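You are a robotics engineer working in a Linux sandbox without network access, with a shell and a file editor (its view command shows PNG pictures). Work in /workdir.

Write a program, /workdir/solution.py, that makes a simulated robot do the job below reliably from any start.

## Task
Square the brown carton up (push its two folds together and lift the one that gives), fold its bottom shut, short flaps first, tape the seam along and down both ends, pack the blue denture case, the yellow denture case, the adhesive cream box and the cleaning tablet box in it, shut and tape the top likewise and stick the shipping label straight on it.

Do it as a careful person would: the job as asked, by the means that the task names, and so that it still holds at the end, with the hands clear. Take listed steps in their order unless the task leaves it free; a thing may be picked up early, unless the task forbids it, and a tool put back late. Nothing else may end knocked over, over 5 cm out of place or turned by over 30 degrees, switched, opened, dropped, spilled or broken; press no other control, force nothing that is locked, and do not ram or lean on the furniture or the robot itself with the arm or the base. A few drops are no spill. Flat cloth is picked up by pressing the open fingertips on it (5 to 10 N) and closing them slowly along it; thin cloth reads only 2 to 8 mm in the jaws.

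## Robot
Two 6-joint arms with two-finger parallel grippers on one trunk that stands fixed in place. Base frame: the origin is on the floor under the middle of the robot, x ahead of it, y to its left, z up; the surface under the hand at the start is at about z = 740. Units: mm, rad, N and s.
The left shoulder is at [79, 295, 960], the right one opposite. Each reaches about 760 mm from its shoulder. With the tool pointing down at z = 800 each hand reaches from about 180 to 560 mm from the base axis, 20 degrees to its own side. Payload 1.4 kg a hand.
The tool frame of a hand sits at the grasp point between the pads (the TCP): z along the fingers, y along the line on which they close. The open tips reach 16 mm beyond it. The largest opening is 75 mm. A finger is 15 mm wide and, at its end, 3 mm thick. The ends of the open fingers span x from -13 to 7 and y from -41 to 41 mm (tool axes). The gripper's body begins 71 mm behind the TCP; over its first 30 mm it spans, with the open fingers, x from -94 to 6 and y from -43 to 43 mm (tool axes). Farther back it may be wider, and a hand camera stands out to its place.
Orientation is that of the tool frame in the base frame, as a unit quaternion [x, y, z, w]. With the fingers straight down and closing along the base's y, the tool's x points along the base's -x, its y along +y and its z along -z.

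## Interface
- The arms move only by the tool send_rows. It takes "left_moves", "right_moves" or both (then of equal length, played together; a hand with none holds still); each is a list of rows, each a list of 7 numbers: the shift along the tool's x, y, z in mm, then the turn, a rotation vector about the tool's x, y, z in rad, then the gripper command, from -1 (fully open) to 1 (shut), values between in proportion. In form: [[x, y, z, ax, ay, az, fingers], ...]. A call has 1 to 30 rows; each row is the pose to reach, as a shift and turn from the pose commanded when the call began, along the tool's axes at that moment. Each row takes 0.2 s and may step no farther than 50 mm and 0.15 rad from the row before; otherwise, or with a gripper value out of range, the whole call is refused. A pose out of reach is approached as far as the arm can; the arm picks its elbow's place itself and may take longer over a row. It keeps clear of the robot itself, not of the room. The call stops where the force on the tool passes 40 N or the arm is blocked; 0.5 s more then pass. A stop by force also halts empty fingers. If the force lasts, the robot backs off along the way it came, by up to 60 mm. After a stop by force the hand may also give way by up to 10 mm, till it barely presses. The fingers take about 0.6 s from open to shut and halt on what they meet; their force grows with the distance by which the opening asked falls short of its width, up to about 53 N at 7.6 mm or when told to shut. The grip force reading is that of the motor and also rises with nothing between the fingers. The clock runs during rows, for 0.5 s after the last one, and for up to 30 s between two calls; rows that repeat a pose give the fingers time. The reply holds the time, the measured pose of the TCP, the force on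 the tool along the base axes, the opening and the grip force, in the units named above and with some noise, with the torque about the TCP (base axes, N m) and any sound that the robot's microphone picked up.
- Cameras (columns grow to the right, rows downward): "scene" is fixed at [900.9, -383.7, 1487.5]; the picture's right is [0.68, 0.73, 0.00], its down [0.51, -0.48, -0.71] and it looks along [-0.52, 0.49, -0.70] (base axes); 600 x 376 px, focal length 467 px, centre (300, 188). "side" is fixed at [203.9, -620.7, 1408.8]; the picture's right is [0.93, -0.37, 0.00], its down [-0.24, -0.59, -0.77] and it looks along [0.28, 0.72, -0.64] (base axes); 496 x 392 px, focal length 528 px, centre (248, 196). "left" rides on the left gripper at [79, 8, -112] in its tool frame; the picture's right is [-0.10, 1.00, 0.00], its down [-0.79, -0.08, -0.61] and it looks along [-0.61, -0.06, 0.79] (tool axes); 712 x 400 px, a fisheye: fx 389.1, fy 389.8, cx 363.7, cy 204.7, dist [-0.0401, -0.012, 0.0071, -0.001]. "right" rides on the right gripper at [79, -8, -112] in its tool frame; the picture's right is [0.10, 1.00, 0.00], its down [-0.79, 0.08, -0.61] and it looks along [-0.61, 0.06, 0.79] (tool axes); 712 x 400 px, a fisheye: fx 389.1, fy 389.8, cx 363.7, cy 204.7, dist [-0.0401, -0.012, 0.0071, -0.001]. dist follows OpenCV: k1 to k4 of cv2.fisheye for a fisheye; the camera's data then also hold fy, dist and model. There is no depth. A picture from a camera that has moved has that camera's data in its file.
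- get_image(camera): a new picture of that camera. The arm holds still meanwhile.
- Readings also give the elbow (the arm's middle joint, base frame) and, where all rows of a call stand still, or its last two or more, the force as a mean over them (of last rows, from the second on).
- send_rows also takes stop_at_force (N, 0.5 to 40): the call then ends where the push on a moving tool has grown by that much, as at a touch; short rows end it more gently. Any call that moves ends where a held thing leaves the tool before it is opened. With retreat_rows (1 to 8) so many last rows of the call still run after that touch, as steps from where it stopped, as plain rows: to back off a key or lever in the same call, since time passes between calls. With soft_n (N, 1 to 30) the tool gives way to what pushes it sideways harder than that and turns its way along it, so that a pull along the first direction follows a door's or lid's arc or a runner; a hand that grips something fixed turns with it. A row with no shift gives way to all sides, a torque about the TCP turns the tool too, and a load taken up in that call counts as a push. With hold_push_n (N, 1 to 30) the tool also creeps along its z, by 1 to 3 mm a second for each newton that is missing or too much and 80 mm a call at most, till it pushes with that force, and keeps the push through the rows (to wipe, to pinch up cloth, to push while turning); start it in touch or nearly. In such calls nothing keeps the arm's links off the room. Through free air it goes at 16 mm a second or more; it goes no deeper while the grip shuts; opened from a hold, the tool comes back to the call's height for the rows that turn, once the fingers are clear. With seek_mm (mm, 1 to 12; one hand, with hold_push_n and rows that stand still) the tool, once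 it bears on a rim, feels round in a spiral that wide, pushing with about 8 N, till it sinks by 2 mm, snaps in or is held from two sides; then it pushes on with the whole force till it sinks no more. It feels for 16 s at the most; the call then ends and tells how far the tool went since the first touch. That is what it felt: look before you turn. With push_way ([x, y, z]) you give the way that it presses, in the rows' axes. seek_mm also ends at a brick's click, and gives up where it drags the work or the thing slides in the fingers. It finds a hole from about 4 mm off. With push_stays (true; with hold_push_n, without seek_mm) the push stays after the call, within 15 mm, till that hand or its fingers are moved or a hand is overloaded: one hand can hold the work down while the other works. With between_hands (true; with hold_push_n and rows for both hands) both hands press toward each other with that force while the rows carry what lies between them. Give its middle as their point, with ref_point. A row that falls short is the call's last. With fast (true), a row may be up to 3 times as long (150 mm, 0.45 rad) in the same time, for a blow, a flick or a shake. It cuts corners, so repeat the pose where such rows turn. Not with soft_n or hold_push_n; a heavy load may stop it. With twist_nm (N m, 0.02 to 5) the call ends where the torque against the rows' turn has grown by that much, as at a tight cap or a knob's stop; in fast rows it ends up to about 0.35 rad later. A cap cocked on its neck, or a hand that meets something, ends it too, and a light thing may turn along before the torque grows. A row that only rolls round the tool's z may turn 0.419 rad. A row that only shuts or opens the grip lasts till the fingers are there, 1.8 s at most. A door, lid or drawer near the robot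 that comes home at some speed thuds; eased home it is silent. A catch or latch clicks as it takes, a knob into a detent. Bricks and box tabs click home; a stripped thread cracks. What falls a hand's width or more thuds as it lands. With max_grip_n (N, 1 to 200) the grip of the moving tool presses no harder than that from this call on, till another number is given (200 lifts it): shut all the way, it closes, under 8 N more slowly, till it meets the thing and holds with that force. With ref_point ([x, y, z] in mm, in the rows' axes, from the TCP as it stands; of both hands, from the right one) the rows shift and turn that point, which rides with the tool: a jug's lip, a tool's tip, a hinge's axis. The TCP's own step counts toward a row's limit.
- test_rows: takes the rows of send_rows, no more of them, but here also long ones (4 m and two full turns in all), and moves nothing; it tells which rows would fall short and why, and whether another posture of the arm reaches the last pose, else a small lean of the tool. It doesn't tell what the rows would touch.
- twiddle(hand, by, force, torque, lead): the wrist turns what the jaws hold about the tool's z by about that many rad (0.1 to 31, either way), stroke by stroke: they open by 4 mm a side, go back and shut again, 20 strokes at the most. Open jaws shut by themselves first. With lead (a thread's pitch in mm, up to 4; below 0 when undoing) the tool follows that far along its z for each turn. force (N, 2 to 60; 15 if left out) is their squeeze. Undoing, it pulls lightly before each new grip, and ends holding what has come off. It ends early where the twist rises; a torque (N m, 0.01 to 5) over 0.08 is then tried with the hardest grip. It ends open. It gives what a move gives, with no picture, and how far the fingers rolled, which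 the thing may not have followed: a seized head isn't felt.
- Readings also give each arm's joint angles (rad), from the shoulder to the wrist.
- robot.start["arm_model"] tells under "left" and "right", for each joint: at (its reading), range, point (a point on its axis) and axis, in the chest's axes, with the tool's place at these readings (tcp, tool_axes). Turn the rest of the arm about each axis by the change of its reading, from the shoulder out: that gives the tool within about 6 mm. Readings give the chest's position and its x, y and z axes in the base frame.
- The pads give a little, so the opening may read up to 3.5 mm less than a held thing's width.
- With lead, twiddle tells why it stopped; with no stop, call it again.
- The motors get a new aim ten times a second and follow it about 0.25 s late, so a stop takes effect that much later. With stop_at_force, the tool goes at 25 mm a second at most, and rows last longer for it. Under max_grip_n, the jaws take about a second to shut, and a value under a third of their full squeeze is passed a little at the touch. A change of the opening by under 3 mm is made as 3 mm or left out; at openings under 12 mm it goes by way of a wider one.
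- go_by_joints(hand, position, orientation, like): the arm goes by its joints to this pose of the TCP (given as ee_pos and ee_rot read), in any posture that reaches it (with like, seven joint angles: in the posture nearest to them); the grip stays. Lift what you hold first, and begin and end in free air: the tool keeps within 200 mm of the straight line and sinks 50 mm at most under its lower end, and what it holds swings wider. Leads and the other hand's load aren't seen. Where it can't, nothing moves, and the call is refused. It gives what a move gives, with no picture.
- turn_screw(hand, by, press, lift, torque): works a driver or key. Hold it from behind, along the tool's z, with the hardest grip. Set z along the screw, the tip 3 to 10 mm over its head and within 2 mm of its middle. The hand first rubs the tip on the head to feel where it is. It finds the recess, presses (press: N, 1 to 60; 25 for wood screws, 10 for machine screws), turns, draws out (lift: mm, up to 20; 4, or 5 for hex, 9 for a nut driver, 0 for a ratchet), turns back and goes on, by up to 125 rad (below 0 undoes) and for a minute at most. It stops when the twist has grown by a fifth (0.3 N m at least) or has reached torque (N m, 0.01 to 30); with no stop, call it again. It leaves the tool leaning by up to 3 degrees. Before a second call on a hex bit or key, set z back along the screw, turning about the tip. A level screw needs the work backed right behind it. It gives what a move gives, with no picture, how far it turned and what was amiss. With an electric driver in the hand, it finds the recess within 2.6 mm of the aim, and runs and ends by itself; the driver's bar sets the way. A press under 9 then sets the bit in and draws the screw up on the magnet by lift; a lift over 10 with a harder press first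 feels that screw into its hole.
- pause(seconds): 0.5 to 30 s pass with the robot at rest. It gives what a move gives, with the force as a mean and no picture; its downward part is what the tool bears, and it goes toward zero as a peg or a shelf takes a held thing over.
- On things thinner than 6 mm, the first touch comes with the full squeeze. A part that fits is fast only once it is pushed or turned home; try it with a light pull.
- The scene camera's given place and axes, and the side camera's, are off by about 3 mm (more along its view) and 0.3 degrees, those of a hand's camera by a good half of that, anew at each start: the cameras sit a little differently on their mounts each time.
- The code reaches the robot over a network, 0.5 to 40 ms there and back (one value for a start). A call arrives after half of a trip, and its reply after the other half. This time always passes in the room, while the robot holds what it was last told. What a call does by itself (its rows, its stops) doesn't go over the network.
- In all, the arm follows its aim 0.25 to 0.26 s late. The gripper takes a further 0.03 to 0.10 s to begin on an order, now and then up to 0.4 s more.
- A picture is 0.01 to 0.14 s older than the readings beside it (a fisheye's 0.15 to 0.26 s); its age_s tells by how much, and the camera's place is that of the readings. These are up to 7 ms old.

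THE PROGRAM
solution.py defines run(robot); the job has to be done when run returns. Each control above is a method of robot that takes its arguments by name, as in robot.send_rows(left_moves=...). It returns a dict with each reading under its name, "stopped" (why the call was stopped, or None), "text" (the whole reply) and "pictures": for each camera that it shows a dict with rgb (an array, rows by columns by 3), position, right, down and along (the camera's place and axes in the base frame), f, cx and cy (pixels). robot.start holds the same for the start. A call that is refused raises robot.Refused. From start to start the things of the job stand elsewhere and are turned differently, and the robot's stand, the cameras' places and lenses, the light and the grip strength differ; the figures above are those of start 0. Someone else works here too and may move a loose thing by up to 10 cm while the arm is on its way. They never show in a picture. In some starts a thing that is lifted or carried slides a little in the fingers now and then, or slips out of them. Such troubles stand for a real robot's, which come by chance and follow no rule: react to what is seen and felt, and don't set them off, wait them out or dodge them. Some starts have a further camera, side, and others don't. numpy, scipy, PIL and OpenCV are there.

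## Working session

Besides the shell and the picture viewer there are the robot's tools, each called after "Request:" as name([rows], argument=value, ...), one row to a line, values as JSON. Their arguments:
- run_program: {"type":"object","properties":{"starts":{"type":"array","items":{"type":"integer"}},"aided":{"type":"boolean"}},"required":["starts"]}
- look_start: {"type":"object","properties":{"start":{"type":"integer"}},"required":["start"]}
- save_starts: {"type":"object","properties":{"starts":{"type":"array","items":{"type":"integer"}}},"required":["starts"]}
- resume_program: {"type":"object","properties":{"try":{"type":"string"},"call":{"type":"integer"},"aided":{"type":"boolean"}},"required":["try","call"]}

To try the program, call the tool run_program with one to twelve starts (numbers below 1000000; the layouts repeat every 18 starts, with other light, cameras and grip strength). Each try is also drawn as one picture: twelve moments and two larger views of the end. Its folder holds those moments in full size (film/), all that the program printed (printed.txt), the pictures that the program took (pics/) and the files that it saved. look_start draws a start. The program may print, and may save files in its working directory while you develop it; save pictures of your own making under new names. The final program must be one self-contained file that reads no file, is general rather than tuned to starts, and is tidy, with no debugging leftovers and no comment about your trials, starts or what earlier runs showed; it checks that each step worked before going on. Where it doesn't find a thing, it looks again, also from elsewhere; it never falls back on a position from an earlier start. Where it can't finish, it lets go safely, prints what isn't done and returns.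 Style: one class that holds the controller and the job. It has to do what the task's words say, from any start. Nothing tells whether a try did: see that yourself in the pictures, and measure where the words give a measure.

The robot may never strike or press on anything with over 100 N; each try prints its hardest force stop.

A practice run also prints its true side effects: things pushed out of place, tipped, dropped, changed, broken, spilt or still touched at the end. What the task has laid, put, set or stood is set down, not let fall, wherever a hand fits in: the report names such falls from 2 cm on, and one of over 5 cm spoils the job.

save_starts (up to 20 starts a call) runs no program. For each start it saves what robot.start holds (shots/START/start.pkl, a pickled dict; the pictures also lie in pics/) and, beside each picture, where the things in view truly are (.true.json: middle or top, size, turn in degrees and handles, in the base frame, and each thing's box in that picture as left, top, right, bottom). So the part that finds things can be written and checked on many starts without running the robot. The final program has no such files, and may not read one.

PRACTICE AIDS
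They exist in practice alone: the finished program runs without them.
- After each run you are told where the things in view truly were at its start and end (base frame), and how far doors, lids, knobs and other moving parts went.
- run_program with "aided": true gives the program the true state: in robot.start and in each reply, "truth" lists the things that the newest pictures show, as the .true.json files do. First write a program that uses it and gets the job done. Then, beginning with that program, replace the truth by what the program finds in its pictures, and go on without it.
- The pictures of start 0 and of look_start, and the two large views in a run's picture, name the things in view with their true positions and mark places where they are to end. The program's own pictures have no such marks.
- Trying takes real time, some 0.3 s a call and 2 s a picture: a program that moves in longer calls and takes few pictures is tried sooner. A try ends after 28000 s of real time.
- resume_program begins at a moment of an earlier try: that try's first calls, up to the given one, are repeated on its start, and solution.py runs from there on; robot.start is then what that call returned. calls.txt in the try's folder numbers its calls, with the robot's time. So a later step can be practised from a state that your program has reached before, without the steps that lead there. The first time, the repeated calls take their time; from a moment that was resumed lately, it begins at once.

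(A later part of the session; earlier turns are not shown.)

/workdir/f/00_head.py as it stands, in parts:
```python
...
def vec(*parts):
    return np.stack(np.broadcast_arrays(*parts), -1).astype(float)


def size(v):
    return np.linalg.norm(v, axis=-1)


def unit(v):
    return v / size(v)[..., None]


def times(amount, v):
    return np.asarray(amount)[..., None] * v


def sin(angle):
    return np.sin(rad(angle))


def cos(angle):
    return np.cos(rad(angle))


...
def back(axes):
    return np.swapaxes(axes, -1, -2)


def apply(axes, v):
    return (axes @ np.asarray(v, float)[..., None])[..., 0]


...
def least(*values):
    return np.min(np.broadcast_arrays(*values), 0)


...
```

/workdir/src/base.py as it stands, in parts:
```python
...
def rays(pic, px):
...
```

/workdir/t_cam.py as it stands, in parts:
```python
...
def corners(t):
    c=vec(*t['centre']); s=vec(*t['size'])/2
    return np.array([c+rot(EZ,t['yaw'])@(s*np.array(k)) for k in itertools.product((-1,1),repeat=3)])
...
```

```bash
cd /workdir && df -h . | tail -1; du -sh runs; cat > f/10_see.py <<'E'


# Colours as ranges: the least and most hue, the least and most saturation, and the least brightness against the table's.
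WHITE = (-99, 399, -1, 0.2, 1.75)
COLOURS = {"carton": [(20, 46, 0.23, 2, 0.2)], "tape": [(20, 48, 0.5, 2, 0.2)], "gun": [(-15, 40, 0.48, 2, 0.2)], "label": [(-99, 399, -1, 0.2, 2.0)],
           "blue denture case": [(195, 230, 0.36, 2, 0.3)], "yellow denture case": [(30, 62, 0.5, 2, 0.6)],
           "cleaning tablet box": [(236, 295, 0.11, 2, 0.5)], "adhesive cream box": [WHITE, (125, 180, 0.2, 2, 0.6)]}
# A finger's and the palm's corners, as the hand's own camera sees them.
FINGER_RIM = np.array([(x, y, z) for x, z, thick in ((7, 16, 3), (-5, 16, 3), (7, -45, 29), (7, -62, 29), (-55, -42, 28), (-97, -56, 28)) for y in (-1, thick)])
PALM_RIM = np.array([(x, y, z) for x in (-97, 8) for y in range(-50, 51, 10) for z in (-60, -88)])


def view_of(picture):
    rgb = np.asarray(picture["rgb"])
    return dict(rgb=rgb, pose=(vec(*picture["position"]), vec(*(picture[axis] for axis in ("right", "down", "along")))), clear=np.ones(rgb.shape[:2], np.uint8),
                focal=vec(picture["f"], picture.get("fy", picture["f"])), centre=vec(picture["cx"], picture["cy"]), bend=picture.get("dist"))


def to_pixels(view, points):
    local = (points - view["pose"][0]) @ view["pose"][1]
    off = size(local[..., :2]) + 1e-9
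    angle = np.minimum(np.arctan2(off, local[..., 2]), 1.5)
    out = np.tan(angle) if view["bend"] is None else angle * np.polyval([*view["bend"][::-1], 1], angle ** 2)
    return view["centre"] + view["focal"] * times(out / off, local[..., :2])


def to_rays(view, pixels):
    flat = (pixels - view["centre"]) / view["focal"]
    out = size(flat) + 1e-9
    angle = np.arctan(out)
    for _ in range(0 if view["bend"] is None else 6):
        angle = out / np.polyval([*view["bend"][::-1], 1], angle ** 2)
    return np.concatenate([times(np.sin(angle) / out, flat), np.cos(angle)[..., None]], -1) @ view["pose"][1].T


def sample(image, pixels):
    return ndimage.map_coordinates(image, [pixels[..., 1], pixels[..., 0]], np.float32, order=1)


def cover(view, points):
    """Marks as hidden what lies behind a body with these corners."""
    if (unit(points - view["pose"][0]) @ view["pose"][1][:, 2]).max() > 0.3:
        hull = cv2.convexHull(to_pixels(view, points).astype(np.int32))
        cv2.polylines(cv2.fillConvexPoly(view["clear"], hull, 0), [hull], True, 0, 9)


def shades(view, pixels):
    """Hue, saturation and brightness at the pixels, with the table as grey."""
    rgb = np.stack([sample(plane, pixels) for plane in view["balanced"]], -1)
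    hue, saturation, brightness = np.moveaxis(cv2.cvtColor(rgb.reshape(1, -1, 3), cv2.COLOR_RGB2HSV).reshape(rgb.shape), -1, 0)
    return (hue + 40) % 360 - 40, saturation, brightness


def likeness(view, pixels, name):
    """From -1 to 1, how much the pixels have that thing's colour."""
    hue, saturation, brightness = shades(view, pixels)
    return np.max([least((hue - first) / 4, (last - hue) / 4, (saturation - pale) / 0.04, (deep - saturation) / 0.04, (brightness / dark - 1) / 0.15)
                   for first, last, pale, deep, dark in COLOURS[name]], 0).clip(-1, 1)


def entry(eye, rays, box):
    """How far along each ray the box begins, and across which of its axes."""
    start, run = np.float32(apply(back(box[1]), eye - box[0])), apply(back(box[1]), rays).astype(np.float32) + 1e-9
    near, far = (np.moveaxis((k * np.copysign(np.float32(box[2]), run) - start) / run, -1, 0) for k in (-1, 1))
    first, last = np.maximum(np.maximum(*near[:2]), near[2]), np.minimum(np.minimum(*far[:2]), far[2])
    return np.where((first < last) & (first > 0), first, np.inf), (first == near[1]) + 2 * (first == near[2])
E
python3 - <<'E'
import numpy as np, time
R=np.random.rand(9,1,3,3).astype('f'); rays=np.random.rand(1500,3).astype('f')
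for f in (lambda:(R@rays[...,None])[...,0], lambda: np.swapaxes(R[:,0],-1,-2)@rays.T):
    t=time.time()
    for _ in range(100): f()
    print(time.time()-t)
print(np.__version__)
E
```

```text
/dev/vda        252G  2.4G   79G   3% /
751M	runs
0.04489445686340332
0.0024831295013427734
2.3.5
```

```bash
cd /workdir && ls && wc -l f/*.py src/*.py
```

```text
__pycache__
b.sh
bench.pkl
cal.pkl
d.sh
dbg.txt
dev.py
e.sh
e1.py
e10.py
e11.py
e12.py
e13.py
e14.py
e15.py
e2.py
e3.py
e4.py
e5.py
e6.py
e7.py
e8.py
e9.py
ed.py
f
f1.py
f2.py
fake.py
kin.py
lay.py
lib.py
m.sh
mont.py
mv.py
okbad.pkl
p.sh
pics
plot.py
runs
shots
solution.py
src
start0
states.pkl
t_arm.py
t_ba.py
t_ba2.py
t_ba3.py
t_ba4.py
t_ba5.py
t_ba6.py
t_ba7.py
t_ba8.py
t_ba9.py
t_bench.py
t_body.py
t_body2.py
t_body3.py
t_cal.py
t_cal2.py
t_cam.py
t_col.py
t_fix.py
t_fr.py
t_fr2.py
t_grip.py
t_gun.py
t_hold.py
t_ik.py
t_kp.py
t_pack.py
t_pnp.py
t_reach.py
t_rect.py
t_rip.py
t_st.py
t_tape.py
t_tape2.py
t_turn.py
t_x.py
v
x0.py
x1.py
x2.py
x3.py
x4.py
x4h.py
x5.py
x6.py
x7.py
x8.py
z.py
   242 f/00_head.py
    87 f/05_things.py
    66 f/10_see.py
   242 f/20_arm.py
   147 f/50_close.py
    58 f/55_turn.py
    82 f/60_gun.py
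    95 f/70_pack.py
    68 f/80_label.py
    10 f/dev0.py
    87 f/dev1.py
   289 src/base.py
   152 src/close_old.py
   104 src/flaps.py
    80 src/fold.py
    85 src/geo.py
    44 src/gun.py
   207 src/see.py
    63 src/sq.py
     3 src/t5.py
   146 src/turn.py
  2357 total
```

```bash
cd /workdir && cat f/00_head.py f/05_things.py f/10_see.py
```

```text
"""Builds a flat carton, packs it, tapes it shut and labels it, with two soft arms.

Lengths are in mm, angles in degrees, forces in N. A pose is a pair of a place and axes, a box is a pose with half sizes.
The geometry takes any leading dimensions, so that whole paths, and many candidates for them, are worked out at once.
"""
import itertools

import cv2
import numpy as np
from scipy import ndimage
from scipy.spatial.transform import Rotation

rad, deg = np.radians, np.degrees
EX, EY, EZ = EYE = np.eye(3)
HANDS = ("left", "right")
SIDE = {"left": 1.0, "right": -1.0}
OTHER = {"left": "right", "right": "left"}
TABLE = 740.0

JOINT_LOW = np.array([-148, -88, 2, -88, 2, -118.0])
JOINT_HIGH = np.array([173, 118, 175, 88, 178, 118.0])
STIFFNESS = rad([80, 80, 80, 10, 10, 10])  # N m for each degree
FRICTION = np.array([0.35, 1.0, 0.8, 0.09, 0.1, 0.08])
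MOST_TORQUE = np.array([5, 6, 5, 2.5, 2.5, 1.2])

# An arm's error: six joint offsets, its shift, its pitch, the wrist's softness, and its camera's shift and turn.
USUAL_ERROR = np.array([0, 0.3, 0, 1.0, 0, 0, 4, -1, -3, -0.8, 0.85, 0, 0, 0, 0, 0, 0])
ERROR_SPREAD = np.array([0.6, 0.5, 0.5, 2.5, 1.5, 1.5, 2.5, 2, 2, 0.3, 0.25, 1.7, 1.7, 1.7, 0.17, 0.17, 0.17])

# Spheres (x, y, z, radius) in the tool's axes; a finger's y counts from its pad.
FINGER = np.array([(-3, 1.5, 14, 2), (5, 1.5, 14, 2), (-10, 3, 4, 3), (4, 3, 4, 3), (-19, 4, -6, 4), (3, 4, -6, 4), (-27, 6, -18, 6),
                   (1, 6, -18, 6), (-35, 8, -30, 8), (-1, 8, -30, 8), (-43, 14, -50, 14), (-7, 14, -50, 14), (-84, 14, -63, 12)])
PALM = np.array([(x, y, -77, 12) for x in (-83, -44, -5) for y in (-32, 0, 32)] + [(-44, 0, z, 31) for z in (-108, -132, -156, -180)]
                + [(x, 0, x / 7 - 134, 9) for x in range(-12, 70, 11)] + [(86, 0, -126, 21)])
TIP_SPHERES = 8
TIP, HEEL = np.array([0, 0, 16.0]), np.array([-5, 0, 16.0])
TRUNK = [(np.array([0, 0, 825.0]), EYE, np.array([190, 440, 37.0])), (np.array([0, 0, 1200.0]), EYE, np.array([40, 40, 400.0]))]


def vec(*parts):
    return np.stack(np.broadcast_arrays(*parts), -1).astype(float)


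def size(v):
    return np.linalg.norm(v, axis=-1)


def unit(v):
    return v / size(v)[..., None]


def times(amount, v):
    return np.asarray(amount)[..., None] * v


def sin(angle):
    return np.sin(rad(angle))


def cos(angle):
    return np.cos(rad(angle))


def heading(v):
    return deg(np.arctan2(v[..., 1], v[..., 0]))


def wrap(angle, period=360):
    return (angle + period / 2) % period - period / 2


def turn(axis, angle):
    skew, angle = np.cross(EYE, np.asarray(axis)[..., None, :]), np.asarray(angle)[..., None, None]
    return EYE + sin(angle) * skew + (1 - cos(angle)) * (skew @ skew)


def spin(v):
    """The turn about v by its length."""
    return turn(v / (size(v)[..., None] + 1e-12), size(v))


def spun(axes):
    return deg(Rotation.from_matrix(axes.reshape(-1, 3, 3)).as_rotvec()).reshape(axes.shape[:-1])


def back(axes):
    return np.swapaxes(axes, -1, -2)


def apply(axes, v):
    return (axes @ np.asarray(v, float)[..., None])[..., 0]


def frame(z, y):
    z, y = np.broadcast_arrays(unit(z), y)
    y = unit(y - times((y * z).sum(-1), z))
    return np.stack([np.cross(y, z), y, z], -1)


def leaning(x, y, roll):
    """The tool pointing down, rolled about the vertical and then leant toward x and y."""
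    return spin(vec(y, np.negative(x), 0)) @ turn(EZ, roll) @ frame(-EZ, EY)


def within(outer, inner):
    """A pose or box given in the axes of another pose."""
    return (outer[0] + apply(outer[1], inner[0]), outer[1] @ inner[1], *inner[2:])


def inverse(pose):
    return -apply(back(pose[1]), pose[0]), back(pose[1])


def shifted(pose, by):
    return (pose[0] + by, *pose[1:])


def grown(box, by):
    return box[0], box[1], box[2] + by


def withdrawn(pose, by):
    """The tool drawn back along its fingers."""
    return pose[0] - times(by, pose[1][..., 2]), pose[1]


def tool_at(point, axes, spot=TIP):
    """The pose at which that spot of the tool lies on the point."""
    return point - apply(axes, spot), axes


def rows(path):
    """The path with as many places as axes, and at least one row."""
    shape = np.broadcast_shapes(path[0].shape[:-1], path[1].shape[:-2], (1,))
    return np.broadcast_to(path[0], shape + (3,)), np.broadcast_to(path[1], shape + (3, 3))


def row(path, index):
    places, axes = rows(path)
    return places[..., index, :], axes[..., index, :, :]


def joined(*paths):
    paths = [rows(path) for path in paths]
    lead = np.broadcast_shapes(*(path[0].shape[:-2] for path in paths))
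    return tuple(np.concatenate([np.broadcast_to(path[k], lead + path[k].shape[-2 - k:]) for path in paths], -2 - k) for k in (0, 1))


def least(*values):
    return np.min(np.broadcast_arrays(*values), 0)


def chain(hand, q):
    """The tool's pose, the axes behind joint 4, and the places of shoulder, elbow, joint 4 and wrist."""
    side = SIDE[hand]
    base = turn(EZ, -side * q[..., 0])
    points = [vec(60, 300 * side, 960) + 20 * base[..., 0]]
    for k, link in enumerate(((0, 0, 264), (-60, 0, 245), (0, 0, 74))):
        axes = base @ turn(EY, q[..., 1:k + 2].sum(-1))
        points.append(points[-1] + apply(axes, link))
    tool = axes @ turn(EX, side * (90 - q[..., 4])) @ turn(EZ, -side * q[..., 5])
    return (points[-1] + apply(tool, (44, 0, 166.3)), tool), axes, points


def solve(hand, pose):
    """The joint angles for a pose, and how much farther the arm could stretch."""
    side, forearm, crook = SIDE[hand], np.hypot(245, 60), deg(np.arctan2(60, 245))
    wrist = pose[0] - apply(pose[1], (44, 0, 166.3)) - vec(60, 300 * side, 960)
    axes = turn(EZ, -heading(wrist)) @ pose[1]
    lean, swing = (heading(axes[..., ::-2, 2]) + 30) % 360 - 30, deg(np.arcsin(np.clip(-axes[..., 1, 2], -1, 1)))
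    roll = heading((turn(EX, -swing) @ turn(EY, -lean) @ axes)[..., 0])
    reach = vec(wrist[..., 2] - 74 * cos(lean), size(wrist[..., :2]) - 20 - 74 * sin(lean))
    bend = deg(np.arccos(np.clip((size(reach) ** 2 - 264 ** 2 - forearm ** 2) / (2 * 264 * forearm), -1, 1)))
    upper = heading(reach) - heading(vec(264 + forearm * cos(bend), forearm * sin(bend)))
    q = vec(-side * heading(wrist), upper, bend + crook, lean - upper - bend - crook, 90 - side * swing, -side * roll)
    return q, 264 + forearm - size(reach)


def jacobian(hand, q, spot):
    """For each joint, how a spot of the tool shifts (m) and turns for each rad."""
    tool, axes, (shoulder, elbow, fourth, wrist) = chain(hand, q)
    side, point = SIDE[hand], tool[0] + apply(tool[1], spot)
    joints = [(-side * EZ, vec(60, 300 * side, 0)), (axes[..., 1], shoulder), (axes[..., 1], elbow), (axes[..., 1], fourth),
              (-side * axes[..., 0], wrist), (-side * tool[1][..., 2], wrist)]
    return np.stack([np.concatenate(np.broadcast_arrays(np.cross(axis, point - at) / 1000, axis), -1) for axis, at in joints], -2)


def sag(q, error):
    """How far the links stand from where the motors read, by their offsets and their weight."""
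    lean, swing = q[..., 1:4].sum(-1), q[..., 4] - 90
    wrist = sin(lean) * (0.69 + 0.62 * cos(swing)), 0.62 * sin(swing) * cos(lean)
    elbow = wrist[0] + 4.5 * sin(q[..., 1] + q[..., 2] - 14)
    soft = [error[10] * (0.37 * torque + 0.12 * np.tanh(torque / 0.05)) for torque in wrist]
    return error[:6] + vec(0, 0.03 * (elbow + 7.2 * sin(q[..., 1])), 0.03 * elbow, *soft, 0)


def mounting(error):
    pivot, axes = vec(60, 0, 960), turn(EY, error[9])
    return pivot + error[6:9] - axes @ pivot, axes


def true_pose(hand, q, error):
    return within(mounting(error), chain(hand, q + sag(q, error))[0])


def motor_angles(hand, pose, error):
    """What the motors read at a true pose, and the margin to the nearest limit."""
    q, spare = solve(hand, within(inverse(mounting(error)), pose))
    q = q - sag(q - error[:6], error)
    return q, np.minimum(np.minimum(q - JOINT_LOW, JOINT_HIGH - q).min(-1), spare / 2)


def box_gap(spheres, box):
    """For each pose and sphere, its distance from the box."""
    local = np.abs((spheres[0] - np.asarray(box[0])[..., None, :]) @ box[1]) - box[2]
    return size(np.maximum(local, 0)) + np.minimum(local.max(-1), 0) - spheres[1]


def sphere_gap(one, other):
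    square = (one[0] ** 2).sum(-1)[..., None] + (other[0] ** 2).sum(-1)[..., None, :] - 2 * one[0] @ back(other[0])
    return (np.sqrt(np.maximum(square, 0)) - one[1][:, None] - other[1]).min((-1, -2))


def all_of(spheres):
    """The spheres of a whole path as one set."""
    return spheres[0].reshape(1, -1, 3), np.resize(spheres[1], spheres[0].size // 3)


def search(score, *bounds, rounds=8, crowd=96):
    """The parameters within the bounds that score highest, and that score. score gets a column of values for each."""
    low, high = np.array(bounds, float).T
    chance = np.random.default_rng(0)
    tried = chance.uniform(low, high, (4 * crowd, len(low)))
    scores = score(*tried.T[..., None])
    for _ in range(rounds):
        top = np.argsort(-scores)[:crowd // 6]
        tried, scores = tried[top], scores[top]
        parents = tried[chance.integers(len(top), size=crowd) ** 2 // len(top)]
        spread = (0.7 * tried.std(0) + 0.02 * (high - low)) * chance.uniform(0.1, 1, (crowd, 1))
        new = np.clip(parents + spread * chance.normal(size=parents.shape), low, high)
        tried, scores = np.vstack([tried, new]), np.r_[scores, score(*new.T[..., None])]
    return tried[scores.argmax()], scores.max()


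def hinge(facing, angle):
    """The hinge of the upper flap on the wall that faces that way, folded in by the angle: x out of the flap, z to its rim."""
    return within((0, turn(EZ, facing)), (vec(70, 0, 48) if facing % 180 else vec(95, 0, 44.5), turn(EY, np.negative(angle))))


def flap(carton, facing, angle):
    return within(within(carton, hinge(facing, angle)), (vec(0, 0, 35), EYE, vec(1.75, 95 if facing % 180 else 67, 35)))


def on_flap(carton, facing, angle, along, out):
    return within(within(carton, hinge(facing, angle)), (vec(3, along, out), EYE))[0]


def flap_grip(carton, facing, angle, slant, along, out=52, side=-1):
    """The jaws round a flap, the fingers slanting along its hinge. side tells which way round they are."""
    return within(within(carton, hinge(facing, angle)), (vec(0, along, out), frame(vec(0, sin(slant), -cos(slant)), times(np.sign(side), EX))))


def across_seam(carton, along, out=0, up=0, lean=38):
    """The right hand's fingers lying across the seam, or drawn out from there, to keep the long flaps down."""
    return within(carton, tool_at(vec(along, 16 - out, 46 + up), frame(vec(0, sin(lean), -cos(lean)), EX), HEEL))


def body(carton, above=48):
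    """The carton's box from the table up to that height over its middle."""
    below = carton[0][..., 2] - TABLE
    return within(carton, (vec(0, 0, (above - below) / 2), EYE, vec(97, 72, (above + below) / 2)))


# The tape gun's axes: x toward its roller, y toward its roll, z up as it lies.
ROLLER = vec(142, -47, 0)
GUN_WEIGHT = 5.5
GUN_SPHERES = np.array([(x, -15, 0, 18) for x in (-140, -112, -84, -56)] + [(35, 12, 0, 56), (-20, -15, -10, 22), (95, -30, -22, 12), (125, -25, 0, 14)]
                       + [(142, -47, z, 13) for z in (-17, 0, 17)])


# The roller's way over the carton: along, up, the gun's slope, and its push along and up.
SEAM = np.array([(-135, 70, 82, 0, 0), (-116, -20, 82, 0, 0), (-109, -10, 82, 1.5, 0), (-109, 42, 88, 4.5, 0),
                 (-112, 46, 88, 0, 0), (-110, 68, 88, 0, 0), (-86, 68, 88, 0, 0), (-76, 61, 88, 0, -1), (-40, 62, 85, 0, -5), (86, 62, 42, 0, -6),
                 (97, 66, 40, 0, 0), (116, 62, 38, 0, 0), (116, 40, 38, 0, 0), (109, 30, 38, -1.5, 0), (109, -10, 38, -4.5, 0), (112, -14, 62, -4, 0)])


def gun_grip(facing):
    """The jaws round the gun's handle, with the hand's camera toward the roller (1) or away from it (-1)."""
    return vec(-52 + 8 * facing, -15, -7), frame(-EZ, -facing * EY)


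def gun_on(carton, along, up, slope, across=0, yaw=0, tilt=0):
    """The gun with its roller at that place in the plane of the seam."""
    return within(carton, tool_at(vec(along, across, up), spin(vec(tilt, 0, yaw)) @ frame(EY, vec(-sin(slope), 0, cos(slope))), ROLLER))


GOODS = {"blue denture case": vec(78, 58, 36), "yellow denture case": vec(78, 58, 36), "cleaning tablet box": vec(70, 45, 34),
         "adhesive cream box": vec(105, 30, 24)}
# Where each lies in the carton: along, across, the height under it, its turn, and its play lengthwise.
SLOTS = dict(zip(GOODS, ((53, 0, -42, 90, 20), (-28, -29, -42, 0, 5), (-28, 34, -42, 0, 5), (-17, 0, -6, 90, 5))))
SPREAD = -15
FOOTPRINT = np.array([(x, y, 15, 0) for x in (-97, -48, 0, 48, 97) for y in (-72, -24, 24, 72)])
CORNERS = vec(*np.meshgrid((-1, 1), (-1, 1), (-1, 1), indexing="ij")).reshape(8, 3)


def spheres_at(path, spheres):
    return path[0][..., None, :] + spheres[:, :3] @ back(path[1]), spheres[:, 3]


def walls(carton):
    """The open carton's sides and flaps."""
    return [box for facing in (0, 90, 180, 270) for box in (
        within(within(carton, hinge(facing, 0)), (vec(1, 0, -48), EYE, vec(2, 97 if facing % 180 else 72, 48))), flap(carton, facing, SPREAD * (facing % 180 > 0)))]


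def resting(place, axes, half):
    """A tilted box with its lowest corner at the place's height."""
    return place + times(apply(np.abs(axes), half)[..., 2], EZ), axes


def label_grip(label, pitch, yaw, side, back=0):
    """The jaws above and below the label's near end. The label's x points to its far end."""
    return within(label, tool_at(vec(-41 - back, 0, 0), turn(EY, pitch) @ turn(EZ, yaw) @ frame(EX, times(np.sign(side), EZ))))


# What stands round the work, in the axes of the bench: the room's wall, its door's lever and the leaflet on its easel.
FURNITURE = {"wall": (vec(0, 898, 400), EYE, vec(2000, 500, 1000)), "lever": (vec(-355, 385, 281), EYE, vec(80, 28, 18)),
             "leaflet": within((vec(329, 75, 133), turn(EY, 35)), (vec(100, 0, 0), EYE, vec(108, 216, 168)))}
BENCH_EDGE = -165


# Colours as ranges: the least and most hue, the least and most saturation, and the least brightness against the table's.
WHITE = (-99, 399, -1, 0.2, 1.75)
COLOURS = {"carton": [(20, 46, 0.23, 2, 0.2)], "tape": [(20, 48, 0.5, 2, 0.2)], "gun": [(-15, 40, 0.48, 2, 0.2)], "label": [(-99, 399, -1, 0.2, 2.0)],
           "blue denture case": [(195, 230, 0.36, 2, 0.3)], "yellow denture case": [(30, 62, 0.5, 2, 0.6)],
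           "cleaning tablet box": [(236, 295, 0.11, 2, 0.5)], "adhesive cream box": [WHITE, (125, 180, 0.2, 2, 0.6)]}
# A finger's and the palm's corners, as the hand's own camera sees them.
FINGER_RIM = np.array([(x, y, z) for x, z, thick in ((7, 16, 3), (-5, 16, 3), (7, -45, 29), (7, -62, 29), (-55, -42, 28), (-97, -56, 28)) for y in (-1, thick)])
PALM_RIM = np.array([(x, y, z) for x in (-97, 8) for y in range(-50, 51, 10) for z in (-60, -88)])


def view_of(picture):
    rgb = np.asarray(picture["rgb"])
    return dict(rgb=rgb, pose=(vec(*picture["position"]), vec(*(picture[axis] for axis in ("right", "down", "along")))), clear=np.ones(rgb.shape[:2], np.uint8),
                focal=vec(picture["f"], picture.get("fy", picture["f"])), centre=vec(picture["cx"], picture["cy"]), bend=picture.get("dist"))


def to_pixels(view, points):
    local = (points - view["pose"][0]) @ view["pose"][1]
    off = size(local[..., :2]) + 1e-9
    angle = np.minimum(np.arctan2(off, local[..., 2]), 1.5)
    out = np.tan(angle) if view["bend"] is None else angle * np.polyval([*view["bend"][::-1], 1], angle ** 2)
    return view["centre"] + view["focal"] * times(out / off, local[..., :2])


def to_rays(view, pixels):
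    flat = (pixels - view["centre"]) / view["focal"]
    out = size(flat) + 1e-9
    angle = np.arctan(out)
    for _ in range(0 if view["bend"] is None else 6):
        angle = out / np.polyval([*view["bend"][::-1], 1], angle ** 2)
    return np.concatenate([times(np.sin(angle) / out, flat), np.cos(angle)[..., None]], -1) @ view["pose"][1].T


def sample(image, pixels):
    return ndimage.map_coordinates(image, [pixels[..., 1], pixels[..., 0]], np.float32, order=1)


def cover(view, points):
    """Marks as hidden what lies behind a body with these corners."""
    if (unit(points - view["pose"][0]) @ view["pose"][1][:, 2]).max() > 0.3:
        hull = cv2.convexHull(to_pixels(view, points).astype(np.int32))
        cv2.polylines(cv2.fillConvexPoly(view["clear"], hull, 0), [hull], True, 0, 9)


def shades(view, pixels):
    """Hue, saturation and brightness at the pixels, with the table as grey."""
    rgb = np.stack([sample(plane, pixels) for plane in view["balanced"]], -1)
    hue, saturation, brightness = np.moveaxis(cv2.cvtColor(rgb.reshape(1, -1, 3), cv2.COLOR_RGB2HSV).reshape(rgb.shape), -1, 0)
    return (hue + 40) % 360 - 40, saturation, brightness


def likeness(view, pixels, name):
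    """From -1 to 1, how much the pixels have that thing's colour."""
    hue, saturation, brightness = shades(view, pixels)
    return np.max([least((hue - first) / 4, (last - hue) / 4, (saturation - pale) / 0.04, (deep - saturation) / 0.04, (brightness / dark - 1) / 0.15)
                   for first, last, pale, deep, dark in COLOURS[name]], 0).clip(-1, 1)


def entry(eye, rays, box):
    """How far along each ray the box begins, and across which of its axes."""
    start, run = np.float32(apply(back(box[1]), eye - box[0])), apply(back(box[1]), rays).astype(np.float32) + 1e-9
    near, far = (np.moveaxis((k * np.copysign(np.float32(box[2]), run) - start) / run, -1, 0) for k in (-1, 1))
    first, last = np.maximum(np.maximum(*near[:2]), near[2]), np.minimum(np.minimum(*far[:2]), far[2])
    return np.where((first < last) & (first > 0), first, np.inf), (first == near[1]) + 2 * (first == near[2])
```

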